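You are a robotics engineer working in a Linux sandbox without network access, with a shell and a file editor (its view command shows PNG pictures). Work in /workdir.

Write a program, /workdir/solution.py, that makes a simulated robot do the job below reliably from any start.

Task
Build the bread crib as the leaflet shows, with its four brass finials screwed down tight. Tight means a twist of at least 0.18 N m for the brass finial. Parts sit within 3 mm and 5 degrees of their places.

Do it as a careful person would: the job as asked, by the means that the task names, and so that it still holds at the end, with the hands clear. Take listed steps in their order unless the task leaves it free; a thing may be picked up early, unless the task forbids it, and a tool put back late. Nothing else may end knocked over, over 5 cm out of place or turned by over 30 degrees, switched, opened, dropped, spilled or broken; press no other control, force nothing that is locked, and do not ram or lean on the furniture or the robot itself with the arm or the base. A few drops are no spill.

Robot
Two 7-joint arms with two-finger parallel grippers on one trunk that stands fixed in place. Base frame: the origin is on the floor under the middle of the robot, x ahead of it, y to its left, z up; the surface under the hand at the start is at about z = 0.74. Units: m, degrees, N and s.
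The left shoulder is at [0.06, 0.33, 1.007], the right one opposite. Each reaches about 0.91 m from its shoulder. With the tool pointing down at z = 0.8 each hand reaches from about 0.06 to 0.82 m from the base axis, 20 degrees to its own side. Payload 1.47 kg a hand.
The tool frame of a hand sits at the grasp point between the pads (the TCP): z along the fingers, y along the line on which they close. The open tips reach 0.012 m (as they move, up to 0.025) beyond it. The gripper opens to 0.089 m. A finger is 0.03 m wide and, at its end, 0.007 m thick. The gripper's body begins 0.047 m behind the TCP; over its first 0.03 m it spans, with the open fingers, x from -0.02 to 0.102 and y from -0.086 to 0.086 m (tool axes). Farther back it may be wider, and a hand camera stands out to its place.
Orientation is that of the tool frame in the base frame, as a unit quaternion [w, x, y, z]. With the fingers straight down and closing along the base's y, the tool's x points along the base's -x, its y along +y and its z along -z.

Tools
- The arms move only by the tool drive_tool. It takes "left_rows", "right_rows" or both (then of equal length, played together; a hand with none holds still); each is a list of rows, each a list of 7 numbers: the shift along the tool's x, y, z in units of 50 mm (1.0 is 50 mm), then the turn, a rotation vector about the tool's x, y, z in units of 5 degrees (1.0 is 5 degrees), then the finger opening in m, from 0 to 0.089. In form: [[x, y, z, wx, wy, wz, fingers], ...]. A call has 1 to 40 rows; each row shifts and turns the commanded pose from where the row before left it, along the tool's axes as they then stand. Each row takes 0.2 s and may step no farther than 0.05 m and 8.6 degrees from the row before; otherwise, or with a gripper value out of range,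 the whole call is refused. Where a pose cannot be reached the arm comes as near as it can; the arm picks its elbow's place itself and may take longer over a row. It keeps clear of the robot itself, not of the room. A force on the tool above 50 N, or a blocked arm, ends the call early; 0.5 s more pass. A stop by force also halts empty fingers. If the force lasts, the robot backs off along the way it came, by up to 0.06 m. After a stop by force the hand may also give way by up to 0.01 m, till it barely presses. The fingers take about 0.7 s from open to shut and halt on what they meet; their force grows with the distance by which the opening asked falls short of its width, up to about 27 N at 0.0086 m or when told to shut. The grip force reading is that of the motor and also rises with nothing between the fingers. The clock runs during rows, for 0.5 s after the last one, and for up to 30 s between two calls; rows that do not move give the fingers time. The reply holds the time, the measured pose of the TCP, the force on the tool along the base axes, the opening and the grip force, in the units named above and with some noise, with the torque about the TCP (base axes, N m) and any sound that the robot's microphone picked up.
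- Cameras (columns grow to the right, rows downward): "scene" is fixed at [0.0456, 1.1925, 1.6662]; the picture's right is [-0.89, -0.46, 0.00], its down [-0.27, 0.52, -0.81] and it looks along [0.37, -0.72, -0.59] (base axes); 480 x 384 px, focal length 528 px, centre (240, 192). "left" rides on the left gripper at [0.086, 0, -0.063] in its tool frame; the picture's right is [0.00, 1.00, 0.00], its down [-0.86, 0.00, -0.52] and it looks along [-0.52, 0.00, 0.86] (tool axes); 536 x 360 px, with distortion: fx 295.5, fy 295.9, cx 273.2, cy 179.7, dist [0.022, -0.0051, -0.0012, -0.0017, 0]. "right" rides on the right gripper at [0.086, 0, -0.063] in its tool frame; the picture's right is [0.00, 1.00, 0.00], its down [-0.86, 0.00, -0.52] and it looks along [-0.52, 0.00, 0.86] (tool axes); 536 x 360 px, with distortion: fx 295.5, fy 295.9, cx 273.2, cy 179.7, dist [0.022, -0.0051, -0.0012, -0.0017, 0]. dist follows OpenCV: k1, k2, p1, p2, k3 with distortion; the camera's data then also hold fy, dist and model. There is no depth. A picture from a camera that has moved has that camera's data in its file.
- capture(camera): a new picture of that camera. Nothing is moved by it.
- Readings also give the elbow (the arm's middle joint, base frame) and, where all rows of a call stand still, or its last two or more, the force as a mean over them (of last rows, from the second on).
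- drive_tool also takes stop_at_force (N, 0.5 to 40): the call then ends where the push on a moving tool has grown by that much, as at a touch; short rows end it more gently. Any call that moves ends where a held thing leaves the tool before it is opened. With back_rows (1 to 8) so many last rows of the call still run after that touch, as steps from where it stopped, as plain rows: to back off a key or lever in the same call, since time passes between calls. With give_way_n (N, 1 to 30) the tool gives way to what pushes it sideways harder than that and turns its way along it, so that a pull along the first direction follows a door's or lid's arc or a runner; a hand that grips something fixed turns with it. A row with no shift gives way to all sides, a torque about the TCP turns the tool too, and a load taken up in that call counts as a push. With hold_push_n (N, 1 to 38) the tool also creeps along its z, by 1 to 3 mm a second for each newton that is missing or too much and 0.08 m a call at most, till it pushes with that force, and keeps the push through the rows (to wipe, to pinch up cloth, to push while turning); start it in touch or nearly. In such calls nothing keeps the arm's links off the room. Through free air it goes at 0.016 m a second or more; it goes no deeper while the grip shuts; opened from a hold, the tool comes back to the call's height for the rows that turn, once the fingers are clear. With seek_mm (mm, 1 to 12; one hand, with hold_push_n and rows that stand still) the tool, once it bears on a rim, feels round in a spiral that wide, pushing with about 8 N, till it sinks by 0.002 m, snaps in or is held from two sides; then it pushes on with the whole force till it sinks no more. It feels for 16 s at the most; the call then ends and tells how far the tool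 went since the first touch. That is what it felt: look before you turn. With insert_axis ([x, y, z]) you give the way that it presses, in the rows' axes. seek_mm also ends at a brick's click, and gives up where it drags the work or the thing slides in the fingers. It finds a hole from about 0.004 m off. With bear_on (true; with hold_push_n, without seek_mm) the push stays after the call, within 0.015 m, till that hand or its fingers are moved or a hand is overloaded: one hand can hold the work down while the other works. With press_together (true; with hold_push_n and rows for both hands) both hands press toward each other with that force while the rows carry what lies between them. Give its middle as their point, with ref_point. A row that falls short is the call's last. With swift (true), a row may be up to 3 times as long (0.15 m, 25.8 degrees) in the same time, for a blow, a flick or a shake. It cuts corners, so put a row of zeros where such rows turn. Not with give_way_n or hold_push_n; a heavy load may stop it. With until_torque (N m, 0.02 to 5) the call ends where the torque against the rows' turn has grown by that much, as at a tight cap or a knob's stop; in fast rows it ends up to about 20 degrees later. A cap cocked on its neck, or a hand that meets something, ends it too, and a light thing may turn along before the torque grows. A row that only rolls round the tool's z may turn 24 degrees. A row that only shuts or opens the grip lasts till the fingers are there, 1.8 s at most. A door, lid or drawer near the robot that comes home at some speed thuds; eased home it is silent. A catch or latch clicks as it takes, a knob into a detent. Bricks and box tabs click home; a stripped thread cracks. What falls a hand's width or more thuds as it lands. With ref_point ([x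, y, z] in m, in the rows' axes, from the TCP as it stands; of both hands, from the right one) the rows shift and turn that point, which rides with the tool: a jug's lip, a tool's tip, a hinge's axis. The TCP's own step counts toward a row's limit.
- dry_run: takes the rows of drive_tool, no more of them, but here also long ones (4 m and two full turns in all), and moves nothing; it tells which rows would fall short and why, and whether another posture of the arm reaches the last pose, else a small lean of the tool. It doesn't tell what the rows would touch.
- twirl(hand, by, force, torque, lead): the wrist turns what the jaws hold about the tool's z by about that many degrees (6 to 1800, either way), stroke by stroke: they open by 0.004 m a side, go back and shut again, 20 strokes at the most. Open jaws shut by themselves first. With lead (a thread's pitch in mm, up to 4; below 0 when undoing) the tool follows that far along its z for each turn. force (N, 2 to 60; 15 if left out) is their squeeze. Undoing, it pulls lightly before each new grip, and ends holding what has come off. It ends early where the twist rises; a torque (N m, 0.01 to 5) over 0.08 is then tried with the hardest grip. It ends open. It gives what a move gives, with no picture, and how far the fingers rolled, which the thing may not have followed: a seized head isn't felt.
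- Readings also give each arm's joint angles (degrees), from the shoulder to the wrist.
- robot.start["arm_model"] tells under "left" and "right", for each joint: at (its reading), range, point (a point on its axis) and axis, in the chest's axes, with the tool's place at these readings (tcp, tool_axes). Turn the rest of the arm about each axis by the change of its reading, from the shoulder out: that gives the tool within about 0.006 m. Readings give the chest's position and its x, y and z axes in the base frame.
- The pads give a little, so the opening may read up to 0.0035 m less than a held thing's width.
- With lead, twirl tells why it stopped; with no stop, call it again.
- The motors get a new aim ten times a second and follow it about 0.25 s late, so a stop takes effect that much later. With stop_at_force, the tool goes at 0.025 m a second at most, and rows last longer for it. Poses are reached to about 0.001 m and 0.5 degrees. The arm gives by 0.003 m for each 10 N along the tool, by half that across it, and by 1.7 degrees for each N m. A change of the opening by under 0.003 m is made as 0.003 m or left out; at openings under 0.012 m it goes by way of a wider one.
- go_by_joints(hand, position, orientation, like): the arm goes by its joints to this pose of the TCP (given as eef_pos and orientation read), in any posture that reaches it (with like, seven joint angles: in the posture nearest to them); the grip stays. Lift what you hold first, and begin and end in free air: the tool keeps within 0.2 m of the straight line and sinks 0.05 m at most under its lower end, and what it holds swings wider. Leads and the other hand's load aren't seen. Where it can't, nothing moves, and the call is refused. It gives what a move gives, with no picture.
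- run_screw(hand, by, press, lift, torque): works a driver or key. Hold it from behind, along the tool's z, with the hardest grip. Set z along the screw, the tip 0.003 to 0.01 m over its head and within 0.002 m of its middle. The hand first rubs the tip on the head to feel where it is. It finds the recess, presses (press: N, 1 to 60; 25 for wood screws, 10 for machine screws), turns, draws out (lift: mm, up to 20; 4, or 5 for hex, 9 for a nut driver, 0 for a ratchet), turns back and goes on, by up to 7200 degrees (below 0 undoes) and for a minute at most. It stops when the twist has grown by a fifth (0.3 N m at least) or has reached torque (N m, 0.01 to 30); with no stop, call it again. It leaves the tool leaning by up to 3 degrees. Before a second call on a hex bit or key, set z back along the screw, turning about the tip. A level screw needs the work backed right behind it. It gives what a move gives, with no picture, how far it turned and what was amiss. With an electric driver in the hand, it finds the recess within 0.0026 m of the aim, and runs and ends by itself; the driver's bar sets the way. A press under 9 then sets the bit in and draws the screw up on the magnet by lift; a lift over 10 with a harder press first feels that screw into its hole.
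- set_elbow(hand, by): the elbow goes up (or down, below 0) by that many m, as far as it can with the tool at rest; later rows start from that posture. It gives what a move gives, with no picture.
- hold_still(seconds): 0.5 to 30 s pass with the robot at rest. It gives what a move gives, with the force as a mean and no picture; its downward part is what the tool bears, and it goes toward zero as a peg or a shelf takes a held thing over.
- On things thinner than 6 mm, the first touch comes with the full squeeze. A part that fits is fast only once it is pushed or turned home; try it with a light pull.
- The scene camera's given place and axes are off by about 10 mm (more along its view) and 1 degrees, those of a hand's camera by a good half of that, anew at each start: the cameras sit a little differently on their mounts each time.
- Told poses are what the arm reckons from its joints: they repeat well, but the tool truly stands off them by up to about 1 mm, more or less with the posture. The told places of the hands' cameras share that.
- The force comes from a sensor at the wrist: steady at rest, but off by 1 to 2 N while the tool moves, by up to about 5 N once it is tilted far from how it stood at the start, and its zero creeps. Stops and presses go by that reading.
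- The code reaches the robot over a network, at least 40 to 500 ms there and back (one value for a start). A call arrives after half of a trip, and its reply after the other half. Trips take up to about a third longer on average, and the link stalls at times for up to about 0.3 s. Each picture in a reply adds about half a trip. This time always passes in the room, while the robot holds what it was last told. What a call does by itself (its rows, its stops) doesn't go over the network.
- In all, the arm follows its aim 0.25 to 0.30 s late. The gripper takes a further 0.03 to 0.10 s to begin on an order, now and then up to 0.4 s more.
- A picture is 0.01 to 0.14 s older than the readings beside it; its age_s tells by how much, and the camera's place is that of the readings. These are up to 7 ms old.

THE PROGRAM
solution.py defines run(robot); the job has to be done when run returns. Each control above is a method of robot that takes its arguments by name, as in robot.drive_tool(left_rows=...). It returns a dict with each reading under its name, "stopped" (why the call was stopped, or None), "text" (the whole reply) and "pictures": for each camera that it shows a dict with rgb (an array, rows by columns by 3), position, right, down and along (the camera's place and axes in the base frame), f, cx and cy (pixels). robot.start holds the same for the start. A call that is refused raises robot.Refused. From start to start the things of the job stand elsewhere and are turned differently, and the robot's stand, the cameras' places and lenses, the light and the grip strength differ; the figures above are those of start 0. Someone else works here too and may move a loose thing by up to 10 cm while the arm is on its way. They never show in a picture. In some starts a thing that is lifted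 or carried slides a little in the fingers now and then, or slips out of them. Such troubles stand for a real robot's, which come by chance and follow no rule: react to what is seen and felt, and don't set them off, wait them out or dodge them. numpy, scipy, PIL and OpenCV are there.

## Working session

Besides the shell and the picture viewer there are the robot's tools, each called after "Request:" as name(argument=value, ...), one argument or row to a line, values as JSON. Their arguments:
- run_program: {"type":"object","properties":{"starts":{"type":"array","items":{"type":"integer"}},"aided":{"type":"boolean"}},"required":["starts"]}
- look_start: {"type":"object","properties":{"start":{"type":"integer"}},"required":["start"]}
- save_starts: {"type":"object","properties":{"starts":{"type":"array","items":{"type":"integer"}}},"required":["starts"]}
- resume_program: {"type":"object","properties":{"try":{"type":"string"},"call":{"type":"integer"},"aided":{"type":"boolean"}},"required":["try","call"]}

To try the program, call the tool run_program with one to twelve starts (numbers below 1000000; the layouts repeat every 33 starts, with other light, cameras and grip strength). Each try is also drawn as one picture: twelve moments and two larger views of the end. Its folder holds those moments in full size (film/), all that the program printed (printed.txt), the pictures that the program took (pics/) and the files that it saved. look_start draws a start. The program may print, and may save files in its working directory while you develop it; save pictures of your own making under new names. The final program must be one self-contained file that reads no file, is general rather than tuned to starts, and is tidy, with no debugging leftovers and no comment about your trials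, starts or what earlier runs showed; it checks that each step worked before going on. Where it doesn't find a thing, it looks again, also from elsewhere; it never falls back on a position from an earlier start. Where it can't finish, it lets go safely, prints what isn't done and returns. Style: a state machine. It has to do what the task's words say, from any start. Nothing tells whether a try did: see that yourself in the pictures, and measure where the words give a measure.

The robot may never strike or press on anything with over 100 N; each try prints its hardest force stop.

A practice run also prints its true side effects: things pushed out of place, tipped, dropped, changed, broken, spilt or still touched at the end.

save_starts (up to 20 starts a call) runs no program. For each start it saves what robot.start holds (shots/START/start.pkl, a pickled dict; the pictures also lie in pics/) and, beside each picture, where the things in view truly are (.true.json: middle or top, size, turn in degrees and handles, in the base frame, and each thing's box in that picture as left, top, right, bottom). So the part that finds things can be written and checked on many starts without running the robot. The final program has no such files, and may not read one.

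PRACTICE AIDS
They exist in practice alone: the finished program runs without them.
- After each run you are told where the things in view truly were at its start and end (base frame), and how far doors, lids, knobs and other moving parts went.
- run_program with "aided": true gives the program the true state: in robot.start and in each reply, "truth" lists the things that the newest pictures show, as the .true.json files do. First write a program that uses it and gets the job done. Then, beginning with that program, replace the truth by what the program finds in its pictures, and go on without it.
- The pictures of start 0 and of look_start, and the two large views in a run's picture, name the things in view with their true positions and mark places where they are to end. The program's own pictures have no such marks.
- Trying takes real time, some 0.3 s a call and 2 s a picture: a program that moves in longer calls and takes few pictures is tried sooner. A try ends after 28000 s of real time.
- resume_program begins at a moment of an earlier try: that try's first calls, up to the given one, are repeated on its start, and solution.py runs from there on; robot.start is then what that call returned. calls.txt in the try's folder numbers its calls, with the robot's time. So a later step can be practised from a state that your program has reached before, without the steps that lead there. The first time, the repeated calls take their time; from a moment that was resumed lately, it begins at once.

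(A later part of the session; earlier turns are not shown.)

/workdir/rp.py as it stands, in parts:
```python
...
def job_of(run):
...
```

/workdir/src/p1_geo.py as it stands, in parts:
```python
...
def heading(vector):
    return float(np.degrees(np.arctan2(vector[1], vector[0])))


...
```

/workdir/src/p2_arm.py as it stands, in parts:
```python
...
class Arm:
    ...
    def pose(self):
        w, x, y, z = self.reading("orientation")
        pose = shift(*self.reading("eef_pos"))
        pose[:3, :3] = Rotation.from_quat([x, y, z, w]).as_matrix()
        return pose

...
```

```bash
cd /workdir; cat src/p4_view.py src/dev.py hack3.py; cat lg2.py tr.py rp.py
```

```text
# ---------------------------------------------------------------- pictures

# For each material, in units of the table's colour: its usual colour, and its ranges of warmth, greenness and light.
COLOURS = np.array([(1, 1, 1), (0.35, 0.35, 0.35), (1.9, 1.45, 0.9), (0.95, 0.7, 0.45), (1.7, 1.5, 1.1),
                    (1.3, 1.05, 0.45), (1.35, 0.85, 0.25), (1.1, 1.2, 0.87), (1.8, 1.7, 1.5)])
RANGES = {BLACK: [(-0.4, 0.3), (-0.2, 0.2), (-9.0, -0.85)],
          OAK: [(0.58, 1.10), (-0.005, 0.06), (-0.5, 2.0)],
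          WALNUT: [(0.40, 0.95), (-0.10, -0.022), (-1.2, 0.3)],
          ASH: [(0.28, 0.52), (0.0, 0.065), (-0.1, 2.0)],
          BRASS: [(0.40, 3.00), (0.075, 0.70), (-1.6, 2.0)],
          COPPER: [(1.00, 2.50), (0.02, 0.35), (-1.0, 0.4)],
          GREEN: [(0.08, 0.40), (0.10, 0.25), (-0.8, 1.0)],
          PAPER: [(0.08, 0.50), (-0.03, 0.04), (0.2, 2.0)]}
FRINGES = np.array([0.12, 0.025, 0.25])
CONTRAST = np.eye(3) - 0.8 / 3
BORDER = 7


def leverage(frame, points, pulls):
    """How six small changes of a frame move its points along the pulls."""
    points, pulls = apply(invert(frame), points), pulls @ frame[:3, :3]
    return np.hstack([pulls, np.radians(np.cross(points, pulls))])


class View:
    """A picture of a hand camera, freed of distortion."""

    def __init__(self, arm, picture):
        self.arm, self.tool = arm, arm.pose
        self.fingers = fingers(self.tool, arm.width)
        self.held = [Thing(arm.part.kind, self.tool @ arm.part.pose)] if arm.part else []
        self.lens = np.array([[picture["f"], 0, picture["cx"] - 0.5],
                              [0, picture["fy"], picture["cy"] - 0.5], [0, 0, 1]])
        self.told = shift(*picture["position"])
        self.told[:3, :3] = Rotation.from_matrix(np.transpose([picture[axis] for axis in (
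            "right", "down", "along")])).as_matrix()
        self.rgb = cv2.undistort(cv2.GaussianBlur(picture["rgb"].astype(np.float32), (0, 0), 0.6),
                                 self.lens, np.asarray(picture["dist"]))

    @property
    def camera(self):
        return self.told @ nudge(self.arm.camera_error)

    @cached_property
    def likeness(self):
        """For each material a picture of how well the pixels fit it, from 0 to 1."""
        red, green, blue = cv2.split(np.log(cv2.GaussianBlur(self.rgb, (0, 0), 0.7) / self.arm.table_colour + 0.03))
        features = [red - blue, green - red + 0.38 * (red - blue), green]
        maps = np.zeros((len(COLOURS), *red.shape), np.float16)
        for material, ranges in RANGES.items():
            misfit = [np.maximum(low - value, value - high) / fringe
                      for value, (low, high), fringe in zip(features, ranges, FRINGES)]
            maps[material] = np.clip(1 - np.max(misfit, axis=0), 0, 1)
        return maps

    def uncovered(self, bodies):
        """A picture that is 1 where neither these bodies nor the fingers are in the way."""
        mask = np.zeros(self.rgb.shape[:2], np.uint8)
        for piece, pose in bodies:
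            corners = self.project(apply(pose, piece.corners))
            if corners.min() > -1e4:
                cv2.fillConvexPoly(mask, cv2.convexHull(np.round(corners).astype(np.int32)), 1)
        free = (1 - cv2.dilate(mask, np.ones((3, 3)))) * (1 - self.likeness[BLACK])
        return np.pad(free[BORDER:-BORDER, BORDER:-BORDER].astype(np.float32), BORDER)

    def project(self, points):
        """The pixels of these points; those behind the camera land far outside."""
        seen = apply(invert(self.camera), points) @ self.lens.T
        return np.where(seen[..., 2:] > 0.01, seen[..., :2] / np.maximum(seen[..., 2:], 0.01), -1e4)

    def shows(self, pixels):
        return np.all((pixels > BORDER) & (pixels < np.array(self.rgb.shape[1::-1]) - BORDER), axis=-1)

    def cast(self, pixels, things):
        """For each pixel the depth and the number of the first body there, and the materials by these numbers."""
        camera = self.camera
        rays = np.c_[pixels, np.ones(len(pixels))] @ np.linalg.inv(self.lens).T @ camera[:3, :3].T
        bodies = [body for thing in dict.fromkeys(things + self.held + self.fingers) for body in thing.bodies()]
        depth, hit = np.full(len(pixels), np.inf), np.full(len(pixels), -1)
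        for number, (piece, pose) in enumerate(bodies):
            corners = self.project(apply(pose, piece.box))
            near = np.flatnonzero(np.all((pixels >= corners.min(axis=0)) & (pixels <= corners.max(axis=0)), axis=1)
                                  | (corners.min() <= -1e4))
            if len(near):
                entry = piece.entry(apply(invert(pose), camera[:3, 3]), rays[near] @ pose[:3, :3])
                first = entry < depth[near]
                depth[near[first]], hit[near[first]] = entry[first], number
        return depth, hit, np.array([piece.material for piece, _ in bodies] + [TABLE])

    def outline(self, thing, others):
        """The visible outline of a thing: points, pulls in pixels a metre, pixels, outward ways, both materials."""
        camera = self.camera
        points, normals, owners = [], [], []
        for number, (piece, pose) in enumerate(thing.bodies()):
            on, out, rim = piece.contour(apply(invert(pose), camera[:3, 3]))
            points.append(apply(pose, on))
            normals.append(out @ pose[:3, :3].T)
            owners.append(np.c_[np.full(len(on), number), rim])
        points, normals, (owners, rims) = np.vstack(points), np.vstack(normals), np.vstack(owners).T
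        pixels = self.project(points)
        points, normals, owners, rims, pixels = (
            values[self.shows(pixels)] for values in (points, normals, owners, rims, pixels))
        depths = apply(invert(camera), points)[:, 2]
        normals /= norm(normals @ camera[:3, :2])[:, None]
        across = normals @ camera[:3, :2]
        behind, hits, materials = self.cast(np.vstack([pixels - 0.7 * across, pixels + 2.5 * across]), [thing, *others])
        inside, outside = hits.reshape(2, -1)
        beyond = np.where(rims, BLACK, materials[outside])
        good = (inside == owners) & (beyond != materials[owners]) & np.where(
            rims, outside == owners, behind[len(points):] > depths - 0.002)
        return (points[good], (normals * self.lens[0, 0] / depths[:, None])[good], pixels[good], across[good],
                materials[owners][good], beyond[good])

    def edges(self, thing, others, reach):
        """The outline's points and pulls, and how many pixels farther out the picture has each edge (or NaN)."""
        points, pulls, pixels, across, inner, outer = self.outline(thing, others)
        if not len(points):
            return points, pulls, np.zeros(0)
        offsets = np.arange(-reach - 4, reach + 5)
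        grid = (pixels[:, None] + offsets[:, None] * across[:, None]).astype(np.float32)
        colours = cv2.remap(self.rgb, grid[..., 0], grid[..., 1], cv2.INTER_LINEAR) / self.arm.table_colour
        steps = COLOURS[inner] - COLOURS[outer]
        probes = steps @ CONTRAST
        level = np.einsum("nkc,nc->nk", colours, probes / np.sum(probes * steps, axis=1, keepdims=True))
        fall = np.where(self.shows(grid[:, 3:-3]), level[:, 2:-4] - level[:, 4:-2], 0)
        before, peak, after = fall[:, :-2], fall[:, 1:-1], fall[:, 2:]
        merit = np.sqrt(np.clip(peak, 0, 0.5)) * np.exp(-0.5 * (offsets[4:-4] / reach) ** 2)
        columns, lines = np.clip(np.round(grid).astype(int), 0, np.array(self.rgb.shape[1::-1]) - 1).transpose(2, 0, 1)
        like = self.likeness[inner[:, None], lines, columns]
        within = np.max([like[:, k:k + 2 * reach + 1] for k in range(3)], axis=0)
        merit *= (peak >= before) & (peak > after) & (peak > 0.1) & (within > 0.1)
        merit *= 0.5 + within - 0.7 * like[:, 8:]
        best = np.arange(len(points)), merit.argmax(axis=1)
        fine = (after - before)[best] / np.maximum(2 * (2 * peak - before - after)[best], 1e-6)
        return points, pulls, np.where(merit[best] > 0, offsets[4:-4][best[1]] + fine, np.nan)

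    def bore_vote(self, finial, others):
        """1 if the bore in a finial's foot shows as a dark spot, -1 if it should and does not, else 0."""
        spots = apply(finial.pose, np.vstack([-0.0125 * UP, 0.007 * RING - 0.014 * UP]))
        pixels, ray = self.project(spots), spots[0] - self.camera[:3, 3]
        if ray @ finial.pose[:3, 2] < 0.5 * norm(ray) or self.cast(pixels[:1], [finial, *others])[1][0] != 0:
            return 0
        light = map_coordinates(self.rgb.sum(axis=2), pixels.T[::-1], order=1)
        return np.sign(0.55 * np.median(light[1:]) - light[0])


def fit(thing, views, others, play, frame=None, reaches=(10, 5, 3, 3), camera_play=None, unseen=0.0):
    """Moves a thing so that its outline lies on the edges in the views. Returns the share of it that does,
    in the direction in which the least of it does; a direction in which the views show none counts as unseen.

    The play says how far the thing may be off, as six small changes of the frame. With a camera play, the
    cameras' places on the hands are corrected too.
    """
    frame = shift(*thing.pose[:3, 3]) if frame is None else frame
    start = invert(frame) @ thing.pose
    arms = list(dict.fromkeys(view.arm for view in views)) if camera_play else []
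    stiffness = np.diag(np.concatenate([play, *len(arms) * [camera_play]]) ** -2.0)
    change = np.concatenate([np.zeros(6), *(arm.camera_error for arm in arms)])
    for reach in reaches:
        rows, gaps = [], []
        for view in views:
            points, pulls, gap = view.edges(thing, others, reach)
            rows.append(np.hstack([leverage(frame @ nudge(change[:6]), points, pulls)]
                                  + [leverage(view.camera, points, -pulls) * (arm is view.arm) for arm in arms]))
            gaps.append(gap)
        rows, gaps, step = np.vstack(rows), np.nan_to_num(np.concatenate(gaps), nan=1e3), np.zeros_like(change)
        for scale in np.geomspace(reach / 2, reach / 5, 6):
            weighted = rows.T / (1 + ((gaps - rows @ step) / scale) ** 2) ** 2 / (2 * scale) ** 2
            step = np.linalg.solve(weighted @ rows + stiffness, weighted @ gaps - stiffness @ change)
        change = change + step
        thing.pose = frame @ nudge(change[:6]) @ start
        for arm, error in zip(arms, change[6:].reshape(-1, 6)):
            arm.camera_error = error
    ways = rows[:, :2] / norm(rows[:, :3])[:, None]
    met = ways[np.abs(gaps - rows @ step) < 1.3]
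    shares = np.linalg.solve(ways.T @ ways + np.eye(2), met.T @ met + unseen * np.eye(2))
    return float(np.linalg.eigvals(shares).real.min())


# ---------------------------------------------------------------- searching the table

CELL = 0.003
MAP_CORNER, MAP_SHAPE = np.array([0.14, -0.78, TABLE_Z + CELL]), (300, 520)
AXES = np.array([(turn(z=yaw) @ turn(y=-rise))[:3, 0] for rise in range(0, 91, 6)
                 for yaw in np.arange(0, 360 if rise else 180, 5 / max(np.cos(np.radians(rise)), 0.01))])
ON_TABLE = (0.006, 0.006, 0.0002, 0.2, 0.2, 6.0)
LEVEL = (0.006, 0.006, 0.006, 0.2, 0.2, 12.0)
ANYHOW = (0.006, 0.006, 0.006, 12.0, 12.0, 12.0)


def table_colour(views):
    """The table's colour to this camera: that of the bluer half of what lies before the robot."""
    spots = [(x, y, TABLE_Z) for x in np.arange(0.35, 0.8, 0.01) for y in np.arange(-0.42, 0.42, 0.01)]
    colours = []
    for view in views:
        pixels = view.project(spots)
        pixels = pixels[view.shows(pixels) & (pixels[:, 1] < 0.6 * len(view.rgb))].astype(int)
        colours.append(view.rgb[pixels[:, 1], pixels[:, 0]])
    colours = np.vstack(colours) + 1
    warmth = colours[:, 0] / colours[:, 2]
    return np.median(colours[warmth < np.percentile(warmth, 65)], axis=0)


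def plan_views(views, known, material, heights, doubt):
    """For each height a map of how much the views show this material there, apart from the known things.

    The doubt counts like so many more views that do not show it.
    """
    slabs = [kind.pieces[0] for kind in (BASE, RACK) if kind.material != material]
    bodies = [(piece, pose) for thing in known for piece, pose in thing.bodies() if piece not in slabs]
    sums = np.zeros((len(heights), *MAP_SHAPE, 2), np.float32)
    for view in views:
        mask = view.uncovered(bodies)
        picture, lens = np.dstack([view.likeness[material] * mask, mask]), view.lens @ invert(view.camera)[:3]
        for layer, height in zip(sums, heights):
            warp = lens @ [[0, CELL, MAP_CORNER[0]], [CELL, 0, MAP_CORNER[1]], [0, 0, height], [0, 0, 1]]
            layer += cv2.warpPerspective(picture, warp, MAP_SHAPE[::-1], flags=cv2.INTER_LINEAR | cv2.WARP_INVERSE_MAP)
    return sums[..., 0] / (sums[..., 1] + doubt)


def stamp(corners):
    """A filter that answers to this footprint with nothing of its kind around it."""
    half = int(np.abs(corners[:, :2]).max() / CELL) + 6
    inside = np.zeros((2 * half + 1, 2 * half + 1), np.uint8)
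    cv2.fillConvexPoly(inside, cv2.convexHull(np.int32(16 * (corners[:, 1::-1] / CELL + half))), 1, shift=4)
    around = cv2.dilate(inside, np.ones((9, 9))) - cv2.dilate(inside, np.ones((3, 3)))
    return np.float32(inside / inside.sum() - around / around.sum())


def guesses(kind, count, views, known):
    """The likeliest poses of things that stand upright on the table, by colour and footprint."""
    corners = apply(kind.resting(0, 0, np.eye(4)), kind.corners)
    corners = corners[corners[:, 2] < TABLE_Z + 0.13]
    heights = np.arange(TABLE_Z + 0.001 + 0.7 * np.ptp(corners[:, 2]), TABLE_Z, -0.03)
    evidence = plan_views(views, known, kind.material, heights, doubt=0.2).mean(axis=0)
    steps = 1 if kind.round else int(np.clip(200 * kind.size.max(), 6, 45))
    yaws = np.linspace(-kind.yaw_range, kind.yaw_range, steps, endpoint=False)
    scores = np.array([cv2.filter2D(evidence, -1, stamp(apply(turn(z=yaw), corners)), borderType=cv2.BORDER_REPLICATE)
                       for yaw in yaws])
    best = scores.max(axis=0)
    peaks = np.argwhere((best == cv2.dilate(best, np.ones((15, 15)))) & (best > 0.2))
    peaks = sorted(peaks, key=lambda peak: -best[tuple(peak)])[:count]
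    return [kind.resting(*MAP_CORNER[:2] + CELL * peak, turn(z=yaws[scores[:, peak[0], peak[1]].argmax()]))
            for peak in peaks]


def find(kind, count, views, known, least=0.45):
    """Up to so many things of a kind that stand upright on the table, apart from the known things."""
    things = [Thing(kind, pose) for pose in guesses(kind, count + 2, views, known)]
    shares = {thing: fit(thing, views, known, ON_TABLE, reaches=(6, 4, 3)) for thing in things}
    found = []
    for thing in sorted(things, key=shares.get, reverse=True):
        if shares[thing] > least and not any(thing.overlaps(other) for other in found + known):
            found.append(thing)
    return found[:count]


def sightings(kind, views, known):
    """Yields the middle and the axis of what looks like a part that lies or leans anyhow, the likeliest first."""
    heights = MAP_CORNER[2] + CELL * np.arange(52)
    evidence = gaussian_filter(plan_views(views, known, kind.material, heights, doubt=1.0), kind.width / 5 / CELL)
    evidence = evidence.transpose(1, 2, 0)
    cells = np.argwhere(evidence > max(0.15, 0.4 * evidence.max()))
    cells = cells[::len(cells) // 5000 + 1]
    line = np.linspace(-0.45, 0.45, 11)[:, None] * kind.size[kind.long_axis] / CELL
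    scores = np.array([map_coordinates(evidence, (cells[:, None] + line * axis).T, order=0).mean(axis=0)
                       for axis in AXES])
    while scores.max(initial=0) > 0.15:
        axis, cell = np.unravel_index(scores.argmax(), scores.shape)
        yield MAP_CORNER + CELL * cells[cell], AXES[axis]
        scores[:, CELL * norm(cells - cells[cell]) < 0.06] = 0


def levelled(kind, turned):
    """The nearest turn in which a part rests on a level top, if there is one near."""
    if kind.round and abs(turned[2, 2]) < 0.7:
        level = pointing(turned[:3, 2] * (1, 1, 0)) @ turn(y=90)
        return level if abs(turned[2, 2]) < 0.15 else None
    axis = np.abs(turned[2, :3]).argmax()
    lean = np.cross(turned[:3, axis] * np.sign(turned[2, axis]), UP)
    return turn(*np.degrees(lean)) @ turned if norm(lean) < 0.15 else None


def identify(kind, middle, axis, views, known):
    """The part that fits a sighting best, and the share of its outline that the views bear out."""
    def rated(part, play):
        share = fit(part, views, known, play, reaches=(5, 3, 3))
        return share + (0.08 * sum(view.bore_vote(part, known) for view in views) if kind is FINIAL else 0)

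    if kind is FINIAL:
        turns = [np.eye(4), turn(x=180)] + [turn(z=yaw) @ turn(y=90) for yaw in range(0, 360, 45)]
    else:
        turns = [pointing(axis) @ turn(y=90)] if kind.round else [
            pointing(axis) @ turn(x=roll) for roll in range(0, 360, 45)]
    shares = {}
    for turned in turns:
        part = Thing(kind, shift(*middle) @ turned)
        fit(part, views, known, ANYHOW, reaches=(14, 10, 6))
        shares[part] = rated(part, ANYHOW)
    part = max(shares, key=shares.get)
    if (level := levelled(kind, shift(*-part.pose[:3, 3]) @ part.pose)) is not None:
        part = Thing(kind, shift(*part.pose[:3, 3]) @ level)
        fit(part, views, known, LEVEL, reaches=(5, 3))
        gap = min(part.corners()[:, 2].min() - TABLE_Z - np.array([0, BASE.size[2]]), key=abs)
        part.pose = shift(z=-gap * (abs(gap) < 0.003)) @ part.pose
        shares[part] = rated(part, ON_TABLE) + 0.08
    return max(shares.items(), key=lambda entry: entry[1])
# ---- development only: records every call, logs states and fits
import pickle as _pickle, time as _time, traceback as _tb, os as _os
np.set_printoptions(precision=1, suppress=True, linewidth=200)
def _pack(r):
    r = dict(r)
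    if r.get("pictures"):
        r["pictures"] = {k: {**p, "rgb": None} for k, p in r["pictures"].items()}
    return r
class _S: log = None; n = 0; t = 0; job = None; hook = None
def _log(*a):
    print(f"[{_S.n} {_S.t:.0f}]", *a, file=_S.log, flush=True)
class _Recorder:
    def __init__(self, robot):
        self.robot, self.start, self.Refused = robot, robot.start, robot.Refused
        self.file = open("record.pkl", "wb") if type(robot).__name__ != "Replay" else None; self.put("start", {}, robot.start)
    def put(self, name, args, reply):
        if self.file: _pickle.dump((name, args, _pack(reply)), self.file); self.file.flush()
    def __getattr__(self, name):
        def call(**args):
            _S.n += 1
            try: reply = getattr(self.robot, name)(**args)
            except self.Refused as e:
                self.put(name, args, {"refused": str(e)}); raise
            _S.t = reply.get("t", _S.t)
            extra = [l for l in reply["text"].split("\n") if "sound" in l or "heard" in l]
            if extra or name == "twirl" or "seek_mm" in args or (name == "set_elbow" and reply["stopped"]): _log("   ", name, reply["stopped"], extra, {k: v for k, v in reply.items() if not k.startswith(("left", "right", "chest", "stopped", "text", "t", "pictures"))})
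            if "until_torque" in args:
                s = "left" if "left_rows" in args else "right"; _log("    stroke", len(args[s + "_rows"]), reply[s + "_force"], reply[s + "_torque"], reply[s + "_eef_pos"][2], (reply["stopped"] or "")[:18])
            self.put(name, args, reply); return reply
        return call
_fit = fit
def fit(thing, views, *a, **k):
    before = thing.pose.copy(); share = _fit(thing, views, *a, **k)
    if a[1] is not ANYHOW and (len(views) < 8 or thing.kind is BASE or k.get("reaches") == (4, 3)):
        f = k.get("frame"); f = shift(*before[:3, 3]) if f is None else f
        d = invert(f) @ thing.pose @ invert(before) @ f
        _log("    fit", "held" if "frame" in k else "", thing.kind.name, f"{share:.2f}", d[:3, 3] * 1000, rotation_of(d))
    if _S.hook: _S.hook(thing, views, a, k, share, before)
    return share
_identify = identify
def identify(kind, middle, axis, *a):
    part, share = _identify(kind, middle, axis, *a)
    _log("    identify", kind.name, f"{share:.2f}", middle * 1000, "->", part.pose[:3, 3] * 1000, f"lean {lean_of(part.pose):.0f} yaw {heading(part.pose[:3, kind.long_axis]):.0f}")
    return part, share
_lower = Arm.lower
def _l(self, target, *st, **k):
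    r = _lower(self, target, *st, **k); e = self.pose @ invert(self.aim)
    _log("    lower", r, f"h {self.height_over(target)*1000:.1f} e", (self.pose - self.aim)[:3, 3] * 1000, rotation_of(e), "F", self.reading("force"), "J", [round(self.reading("joint angles")[i]) for i in (2, 6)])
    return r
Arm.lower = _l
def _wrap(name):
    f = getattr(Job, name)
    def g(self):
        _S.job = self; a = self.arm; c = _time.process_time()
        if name not in ("choose", "approach", "grasp", "align", "insert"): _log(name, a.side, f"w {a.width:.4f}")
        try: nxt = f(self)
        except Exception as e:
            _log("!!", name, repr(e)); raise
        if name in ("choose", "carry") and self.move and nxt.__name__ in ("approach", "align", "insert"):
            m = self.move; _log("    ->", m.arm.side, (self.part or m.arm.part).kind.name, f"cost {m.cost:.1f} open {m.opening:.3f}", (m.tool[:3, 3] * 1000).round(), m.arm.polar(m.tool)[3:], m.goal and ("crib" if m.goal[0] is self.crib else "SPARE"), f"cpu {_time.process_time()-c:.0f}")
        if name == "survey":
            _log("    ", [(t.kind.name, *(t.pose[:2, 3] * 1000).round().astype(int).tolist(), round(lean_of(t.pose))) for t in self.things()])
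        return nxt
    g.__name__ = name; setattr(Job, name, g)
for _n in _STATES: _wrap(_n)
if _NOSCREW:
    def screw(self):
        self.arm.part, self.seat.filled, self.seat.fast = None, True, True
        self.arm.drive([self.arm.aim @ turn(z=40)])
        self.arm.set_fingers(0.036); return self.choose
    Job.screw = screw
_run = run
def run(robot):
    _S.log = _S.log or open("log.txt", "w")
    t = _time.time()
    try: _run(_Recorder(robot))
    finally: print("real", round(_time.time() - t), "cpu", round(_time.process_time()), "sim", _S.t)
# practice: lets some parts fall on the way
MAX_SETBACKS = 40
_carry, _drive = Job.carry, Arm.drive
def carry(self):
    if not hasattr(_S, "g"):
        _S.g = np.random.default_rng(int(abs(self.crib.pose[0, 3]) * 1e5)); _S.which = set(_S.g.choice(20, 4, replace=False).tolist())
    n = sum(s.filled for s in self.seats)
    _S.drop = self.surveyed and n in _S.which
    _S.which.discard(n)
    return _carry(self)
Job.carry = carry
def drive(self, poses, **k):
    if getattr(_S, "drop", False) and len(poses) > 8:
        _S.drop = False; i = int(_S.g.integers(4, len(poses) - 2))
        _drive(self, poses[:i]); self.set_fingers(self.width + 0.008)
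        _log("DROP", self.part.kind.name, i, len(poses), self.pose[:3, 3] * 1000); self.set_fingers(0)
        raise Setback("let fall")
    return _drive(self, poses, **k)
Arm.drive = drive
def inspect(self): return self.finish
Job.inspect = inspect
import sys,re
# the story of each setback
for run in sys.argv[1:]:
    print('==',run);out=[]
    for l in open(f'runs/{run}/log.txt'):
        m=re.match(r'\[(\d+) (\d+)\] +(.*)',l.rstrip())
        if not m: continue
        n,t,b=m.groups();b=re.sub(r'\s+',' ',b).replace('[ ','[').replace(' ]',']').replace('. ',' ').replace('.]',']')
        if b.startswith('DROP'): out.append(f'\n{n} '+b)
        elif b.startswith('!!') and 'let fall' not in b: out.append(f'\n{n} '+b.replace('Setback','')[:95])
        elif b.startswith('identify'): out.append(f'|{n} id'+re.sub(r'\[.*\] -> ','',b[8:]))
        elif b.startswith('->') and 'SPARE' in b: out.append(f'|{n} spare '+b.split()[2][:5])
        elif b.startswith('->') and ' None ' in b and float(re.search(r'cost (\S+)',b)[1])>3: out.append(f'|{n} pick '+b.split()[2][:5]+re.search(r'cost( \S+)',b)[1])
        elif b.startswith('drive_tool') and 'seek' not in b and 'sank' in b: out.append('|seek')
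        elif b.startswith(('unscrew','pull')): out.append('|'+b.split()[0])
    print(' '.join(out).strip())
# truth of the things near the hand for a range of calls: tr.py RUN from to [name]
from dv import *
exec(src('p1_geo.py'))
np.set_printoptions(precision=1,suppress=True,linewidth=200)
rec=load(sys.argv[1]);a,b=int(sys.argv[2]),int(sys.argv[3]);name=sys.argv[4] if len(sys.argv)>4 else ''
for i,(n,ar,r) in list(enumerate(rec))[a:b+1]:
    if 'refused' in r: print(i,n,r);continue
    if n=='capture':
        print(i,'cap',ar['camera'],[(t['name'][-6:],*(np.array(t['centre'])*1000).round(1).tolist(),round(t['tilt']),round(t['yaw'])) for t in truth_of(r) if name and name in t['name']])
    else:
        s='left' if 'left_rows' in ar or ar.get('hand')=='left' else 'right';rows=ar.get(s+'_rows',[[0]])
        print(i,n,s,len(rows),rows[0][-1],f"t{r['t']:.1f}",np.array(r[s+'_eef_pos'])*1000,'w',r[s+'_grip_width'],'F',r[s+'_force'],(r['stopped'] or '')[:50])
# job with the calibration of a recorded run, and views of any of its pictures
from dv import *
exec(src('p1_geo.py','p2_arm.py','p3_shapes.py','p4_view.py','p5_plan.py','p6_job.py'))
np.set_printoptions(precision=1,suppress=True,linewidth=200)
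def job_of(run):
    rec=load(run);r=R();r.start=rec[0][2];job=Job(r);arms={a.side:a for a in job.arms}
    def view(i):
        j=max(k for k in range(i) if rec[k][0]!='capture' and 'refused' not in rec[k][2])
        s=rec[i][1]['camera'];arms[s].reply=rec[j][2];return View(arms[s],unpack(rec[i][2]['pictures'][s]))
    caps=[i for i,c in enumerate(rec) if c[0]=='capture'];vs=[view(i) for i in caps[:22]]
    for k in (0,6): vs[k].arm.table_colour=table_colour(vs[k:k+6])
    rounds=[vs[12:17],vs[17:22]];job.look_round=lambda *a:rounds.pop(0)
    job.find_crib(vs[:12]);job.find_the_rest(vs[:12])
    return job,rec,view,caps
```

```bash
cd /workdir; ls runs | tail -20; python lg2.py 027_start9 027_start23 | cut -c1-600 | head -60; cat dv.py t13.py t11.py
```

```text
020_start2
020_start20
021_start12
021_start16
021_start17
022_start11
022_start13
022_start15
023_start15
024_start15
025_start15
026_start15
027_start1
027_start10
027_start22
027_start23
027_start4
027_start6
027_start7
027_start9
== 027_start9
57 DROP spindle 13 24 [654.2 192.1 1028] |96 id spindle 0.80 [664.8 128.4 762.9] lean 72 yaw -108 
96 !! choose ('there is no way to bring a spindle to its place') |135 id spindle 0.80 [664.7 128.4 763.5] lean 72 yaw -108 
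135 !! choose ('there is no way to bring a spindle to its place') |174 id spindle 0.79 [664.7 128.4 763] lean 72 yaw -108 
174 !! choose ('there is no way to bring a spindle to its place') |212 id spindle 0.79 [664.9 128.4 762.9] lean 72 yaw -108 
212 !! choose ('there is no way to bring a spindle to its place') |251 id spindle 0.81 [664.8 128.3 763.1] lean 72 yaw -108 
251 !! choose ('there is no way to bring a spindle to its place') |290 id spindle 0.80 [664.8 128.4 762.6] lean 72 yaw -108 
290 !! choose ('there is no way to bring a spindle to its place') |330 id spindle 0.79 [664.9 128.3 762.8] lean 72 yaw -108 
330 !! choose ('there is no way to bring a spindle to its place') |369 id spindle 0.80 [664.8 128.4 763.2] lean 72 yaw -108 
369 !! choose ('there is no way to bring a spindle to its place') |409 id spindle 0.78 [664.7 128.4 763.4] lean 72 yaw -108 
409 !! choose ('there is no way to bring a spindle to its place') |447 id spindle 0.80 [664.7 128.4 762.8] lean 72 yaw -108 
447 !! choose ('there is no way to bring a spindle to its place') |486 id spindle 0.80 [664.9 128.4 762.6] lean 72 yaw -108 
486 !! choose ('there is no way to bring a spindle to its place') |524 id spindle 0.79 [664.8 128.5 762.9] lean 72 yaw -108 
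524 !! choose ('there is no way to bring a spindle to its place') |563 id spindle 0.81 [664.9 128.4 762.8] lean 72 yaw -108 
563 !! choose ('there is no way to bring a spindle to its place') |602 id spindle 0.79 [664.9 128.5 762.8] lean 72 yaw -108 
602 !! choose ('there is no way to bring a spindle to its place') |642 id spindle 0.79 [664.8 128.4 762.8] lean 72 yaw -108 
642 !! choose ('there is no way to bring a spindle to its place') |681 id spindle 0.79 [664.9 128.4 762.8] lean 72 yaw -108 
681 !! choose ('there is no way to bring a spindle to its place') |721 id spindle 0.79 [664.7 128.4 763] lean 72 yaw -108 
721 !! choose ('there is no way to bring a spindle to its place') |760 id spindle 0.80 [664.8 128.4 762.8] lean 72 yaw -108 
760 !! choose ('there is no way to bring a spindle to its place') |800 id spindle 0.79 [664.9 128.5 763] lean 72 yaw -108 
800 !! choose ('there is no way to bring a spindle to its place') |840 id spindle 0.82 [664.8 128.5 763.2] lean 72 yaw -108 
840 !! choose ('there is no way to bring a spindle to its place')
== 027_start23
97 DROP spindle 12 26 [584.2 284.7 1024.6] |136 id spindle 1.01 [469.3 252.6 745.9] lean 90 yaw 145 
158 DROP spindle 17 25 [521.3 161.6 1024] |200 id spindle 0.82 [522.8 160.3 823] lean 0 yaw 83 |208 spare spind 
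216 !! choose ('there is no way to bring a spindle to its place') |255 id spindle 1.00 [469.5 252.4 746] lean 90 yaw 145 
281 !! choose ('there is no way to bring a spindle to its place') |323 id spindle 1.01 [469.4 252.6 745.9] lean 90 yaw 145 
323 !! choose ('there is no way to bring a spindle to its place') |361 id spindle 1.01 [469.3 252.6 746] lean 90 yaw 145 
361 !! choose ('there is no way to bring a spindle to its place') |400 id spindle 1.01 [469.3 252.4 746] lean 90 yaw 145 
400 !! choose ('there is no way to bring a spindle to its place') |438 id spindle 1.00 [469.4 252.5 745.9] lean 90 yaw 145 
438 !! choose ('there is no way to bring a spindle to its place') |476 id spindle 1.00 [469.3 252.6 746] lean 90 yaw 145 
476 !! choose ('there is no way to bring a spindle to its place') |514 id spindle 1.00 [469.3 252.6 746] lean 90 yaw 145 
528 !! choose ('there is no way to bring a spindle to its place') |568 id spindle 1.01 [469.4 252.6 746] lean 90 yaw 145 
568 !! choose ('there is no way to bring a spindle to its place') |606 id spindle 1.00 [469.4 252.6 745.9] lean 90 yaw 145 
606 !! choose ('there is no way to bring a spindle to its place') |644 id spindle 1.01 [469.3 252.6 745.9] lean 90 yaw 145 
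644 !! choose ('there is no way to bring a spindle to its place') |683 id spindle 1.01 [469.3 252.6 746] lean 90 yaw 145 
683 !! choose ('there is no way to bring a spindle to its place') |721 id spindle 1.01 [469.4 252.5 745.9] lean 90 yaw 145 
721 !! choose ('there is no way to bring a spindle to its place') |759 id spindle 1.01 [469.4 252.6 745.9] lean 90 yaw 145 
759 !! choose ('there is no way to bring a spindle to its place') |798 id spindle 1.01 [469.2 252.6 746] lean 90 yaw 145 
798 !! choose ('there is no way to bring a spindle to its place') |836 id spindle 1.01 [469.3 252.6 745.9] lean 90 yaw 145 
836 !! choose ('there is no way to bring a spindle to its place') |874 id spindle 1.01 [469.2 252.6 746] lean 90 yaw 145 
874 !! choose ('there is no way to bring a spindle to its place') |912 id spindle 1.01 [469.4 252.6 746] lean 90 yaw 145 
912 !! choose ('there is no way to bring a spindle to its place') |950 id spindle 1.00 [469.4 252.5 746] lean 90 yaw 145 
950 !! choose ('there is no way to bring a spindle to its place') |989 id spindle 1.00 [469.4 252.5 745.9] lean 90 yaw 145 
989 !! choose ('there is no way to bring a spindle to its place')
# development helpers: views from records
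import sys,os
sys.path.insert(0,'/workdir')
from rec import load,unpack,things as truth_of,shots
from mont import mont
def src(*names):
    return '\n\n'.join(open(f'/workdir/src/{n}').read() for n in names)
class R: pass
def setup(G,run):
    "arms, views, truth things of a recorded run"
    np=G['np'];rec=load(run);r=R();r.start=rec[0][2]
    arms={s:G['Arm'](r,s) for s in('left','right')};views=[];T={}
    for n,a,rep in rec:
        for t in truth_of(rep): T.setdefault((t['name'],tuple(round(c,2) for c in t['centre'])),t)
        if n=='capture': views.append(G['View'](arms[a['camera']],unpack(rep['pictures'][a['camera']])))
        elif 'refused' not in rep:
            for arm in arms.values(): arm.reply=rep
    return arms,views,list(T.values())
def truth_things(G,T):
    K={'crib base':'BASE','ash spindle':'SPINDLE','turned post':'POST','long rail':'LONG_RAIL','short rail':'SHORT_RAIL','brass finial':'FINIAL'}
    out=[]
    for t in T:
        if t['name'] not in K: continue
        c=list(t['centre'])
        if t['name']=='crib base': c[2]=0.752
        th=G['Thing'](G[K[t['name']]],G['shift'](*c)@G['turn'](z=t['yaw']))
        if not any(G['norm'](o.pose[:3,3]-th.pose[:3,3])<0.005 for o in out): out.append(th)
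    return out
def draw(G,view,things,others=None,s=1.5,reach=3):
    import cv2,numpy as np
    im=cv2.resize(np.clip(view.rgb[:,:,::-1],0,255).astype(np.uint8),None,fx=s,fy=s,interpolation=cv2.INTER_CUBIC)
    for t in things:
        oth=[o for o in (others or things) if o is not t]
        px=view.outline(t,oth)[2];g=view.edges(t,oth,reach)[2]
        for p,x in zip(px,g):
            cv2.circle(im,tuple(int(v*16) for v in (p+0.5)*s-0.5),16,(0,255,0) if abs(x)<1.3 else (0,0,255),-1,cv2.LINE_AA,4)
    return im
from rp import *
job,rec,view,caps=job_of('021_start12')
for s in job.seats[:16]: s.filled=True
job.loose=[]
for a,b,mid in [(363,373,(719,-456,758)),(695,705,(662,-141,758)),(764,774,(662,-138,758)),(827,836,(623,57,758))]:
    vs=[view(i) for i in caps if a<=i<=b];mid=np.array(mid)/1000
    p,sh=identify(FINIAL,mid,UP,vs,job.things());print(round(sh,2),p.pose[:3,3]*1000,round(lean_of(p.pose)),[v.bore_vote(p,job.things()) for v in vs])
# offline planner test: t11.py MODE starts...   MODE: plain | stray
from dv import *
import pickle,time
exec(src('p1_geo.py','p2_arm.py','p3_shapes.py','p4_view.py','p5_plan.py','p6_job.py'))
np.set_printoptions(precision=3,suppress=True,linewidth=200)
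W=pickle.load(open('worlds.pkl','rb'))
K={k.name:k for k in (BASE,RACK,LEAFLET,POST,FINIAL,LONG_RAIL,SHORT_RAIL,SPINDLE)}
def world(k):
    r=R();r.start=pickle.load(open(f'shots/{k}/start.pkl','rb'));J=Job(r);J.surveyed=True
    T=[Thing(K[n],p) for n,p in W[k]];J.crib=T[0];J.crib.seats=J.seats;J.fixtures={LEAFLET:T[1],RACK:T[2]}
    J.loose=T[3:]+[Thing(SPINDLE,T[2].pose@s.pose) for s in rack_seats()];return J
def step(J):
    st=J.choose().__name__
    if st=='inspect': return None
    if st=='choose': return 'unseat'
    if st in('press','regrip'): J.seat.fast=True;return ''
    if st=='pull':
        seat=J.rod_out_of_reach();arm=J.screwing_arm(seat);w=(arm.shoulder-(J.crib.pose@seat.pose)[:3,3])*(1,1,0);J.crib.pose=shift(*w/norm(w)*.015)@J.crib.pose;return 'pull'
    kind=J.part.kind;a=J.move;J.loose.remove(J.part);J.picks+=1
    b=put(a.arm,a.hold,J.goals,skin_of(J.things()));host,seat=b.goal
    if host is J.crib: seat.filled=True
    else: J.loose.append(Thing(kind,host.pose@seat.pose))
    return f'{kind.name[:2]}:{a.arm.side[0]}{a.cost:.1f}+{b.cost:.1f}/{tilt_of(a.tool):.0f}/{tilt_of(b.tool):.0f}'+('' if host is J.crib else '>rack' if host.kind else f'>T{lean_of(seat.pose):.0f}')
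if sys.argv[1]=='plain':
  for k in map(int,sys.argv[2:]):
    J=world(k);t0=time.process_time();out=[]
    while (s:=step(J)) is not None: out.append(s)
    print(k,len([s for s in out if s]),*[s for s in out if '>' in s or 'pull' in s or ':' in s and float(s.split('+')[0][4:])+float(s.split('+')[1].split('/')[0])>4.5],f'[{time.process_time()-t0:.0f}s]',flush=True)
else:
  kind=K[sys.argv[1].replace('_',' ')];where=sys.argv[2]
  for seed in map(int,sys.argv[3:]):
    g=np.random.default_rng(seed);J=world(seed%12)
    order=[s for s in J.seats];first=[s.kind for s in order].index(kind);n=first+g.integers(sum(s.kind is kind for s in order))
    same=[s for s in order if s.kind is kind];g.shuffle(same);order[first:first+len(same)]=same
    for s in order[:n+1]:
        J.loose.remove(next(p for p in J.loose if p.kind is s.kind));s.filled=s.fast=s is not order[n]
    others=[p for p in J.loose if p.kind is kind]
    tree=KDTree(skin_of(J.things()))
    while True:
        rest=turn(z=g.uniform(0,360))@(turn(x=180) if os.environ.get('HEAD') else kind.rests[g.integers(1,len(kind.rests))])
        if where=='table': pose=kind.resting(g.uniform(.3,.8),g.uniform(-.45,.45),rest)
        else: pose=shift(z=.0241)@kind.resting(*apply(J.crib.pose,(g.uniform(-.11,.11),g.uniform(-.06,.06),0))[:2],rest)
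        p=Thing(kind,pose);sk=p.skin();sk=sk[sk[:,2]>sk[:,2].min()+.004]
        if tree.query(sk)[0].min()>.0035 and (where!='table' or not J.in_crib(p)): break
    J.loose.append(p);t0=time.process_time();out=[]
    try:
        while any(q.kind is kind for q in J.loose) and len(out)<30 and (s:=step(J)) is not None: out.append(s)
    except Setback as e: out.append('STUCK '+str(e))
    print(seed,n,pose[:2,3],f'lean{lean_of(pose):.0f}',*[s for s in out if '>' in s or 'ST' in s or ':' in s and float(s.split('+')[0][4:])>3],f'[{time.process_time()-t0:.0f}s]',flush=True)
```

```bash
cd /workdir; grep -n "base'" runs/027_start9/log.txt | head -3 | cut -c1-900; grep -n "base'" runs/027_start23/log.txt | sed -n '4,5p' | cut -c1-900; cat > t14.py <<'E'
from rp import *
import sys
job,rec,view,caps=job_of(sys.argv[1])
a,b=int(sys.argv[2]),int(sys.argv[3])
ims=[np.clip(view(i).rgb[:,:,::-1],0,255).astype(np.uint8) for i in caps if a<=i<=b]
print(len(ims),job.crib.pose[:3,3],heading(job.crib.pose[:3,0]))
while len(ims)%3: ims.append(ims[0]*0)
cv2.imwrite('view/a.png',np.vstack([np.hstack(ims[i:i+3]) for i in range(0,len(ims),3)]))
E
python t14.py 027_start9 86 96; cp view/a.png view/b.png; python t14.py 027_start23 313 323
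```

```text
11:[49 108]      [('base', 546, 68, 0), ('leaflet', 962, 34, 0), ('rack', 640, 282, 0), ('spindle', 614, 350, 0), ('spindle', 666, 350, 0), ('spindle', 614, 304, 0), ('spindle', 666, 304, 0), ('spindle', 614, 258, 0), ('spindle', 666, 258, 0), ('spindle', 614, 212, 0), ('spindle', 666, 212, 0), ('long rail', 749, 134, 0), ('long rail', 827, 110, 0), ('short rail', 774, -204, 0), ('short rail', 821, -120, 0), ('post', 603, -372, 0), ('post', 896, -321, 0), ('post', 565, -273, 0), ('post', 621, -264, 0), ('finial', 727, -79, 0), ('finial', 727, -360, 0), ('finial', 658, -211, 0), ('finial', 597, -198, 0)]
44:[96 221]      [('base', 546, 68, 0), ('leaflet', 962, 34, 0), ('rack', 640, 282, 0), ('spindle', 614, 350, 0), ('spindle', 614, 304, 0), ('spindle', 666, 304, 0), ('spindle', 614, 258, 0), ('spindle', 666, 258, 0), ('spindle', 614, 212, 0), ('spindle', 666, 212, 0), ('long rail', 749, 134, 0), ('long rail', 827, 111, 0), ('short rail', 774, -204, 0), ('short rail', 821, -120, 0), ('post', 603, -371, 0), ('post', 896, -321, 0), ('post', 565, -273, 0), ('post', 621, -263, 0), ('finial', 727, -78, 0), ('finial', 728, -360, 0), ('finial', 658, -211, 0), ('finial', 597, -198, 0), ('spindle', 665, 128, 72)]
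70:[135 334]      [('base', 546, 68, 0), ('leaflet', 962, 34, 0), ('rack', 639, 282, 0), ('spindle', 614, 350, 0), ('spindle', 614, 304, 0), ('spindle', 666, 304, 0), ('spindle', 614, 258, 0), ('spindle', 666, 258, 0), ('spindle', 614, 212, 0), ('spindle', 666, 212, 0), ('long rail', 749, 134, 0), ('long rail', 827, 111, 0), ('short rail', 774, -204, 0), ('short rail', 821, -120, 0), ('post', 603, -371, 0), ('post', 896, -321, 0), ('post', 564, -273, 0), ('post', 621, -263, 0), ('finial', 727, -79, 0), ('finial', 727, -360, 0), ('finial', 658, -211, 0), ('finial', 597, -198, 0), ('spindle', 665, 128, 72)]
184:[255 662]      [('base', 481, 149, 0), ('leaflet', 905, 111, 0), ('rack', 590, 379, 0), ('spindle', 616, 357, 0), ('spindle', 564, 311, 0), ('long rail', 782, 231, 0), ('long rail', 696, 356, 0), ('short rail', 719, 58, 0), ('short rail', 717, -121, 0), ('post', 557, -381, 0), ('post', 444, -131, 0), ('post', 589, -56, 0), ('post', 774, 2, 0), ('finial', 596, -141, 0), ('finial', 613, -311, 0), ('finial', 388, -34, 0), ('finial', 513, -102, 0), ('spindle', 616, 450, 0), ('spindle', 469, 252, 90)]
242:[323 840]      [('base', 482, 149, 0), ('leaflet', 905, 110, 0), ('rack', 590, 382, 0), ('spindle', 616, 357, 0), ('long rail', 782, 231, 0), ('long rail', 697, 356, 0), ('short rail', 719, 58, 0), ('short rail', 718, -121, 0), ('post', 557, -381, 0), ('post', 444, -131, 0), ('post', 589, -56, 0), ('post', 774, 2, 0), ('finial', 596, -141, 0), ('finial', 613, -311, 0), ('finial', 388, -34, 0), ('finial', 513, -102, 0), ('spindle', 469, 253, 90)]
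5 [0.5 0.1 0.8] -17.60821194406401
5 [0.5 0.1 0.8] -27.95823839056122
```

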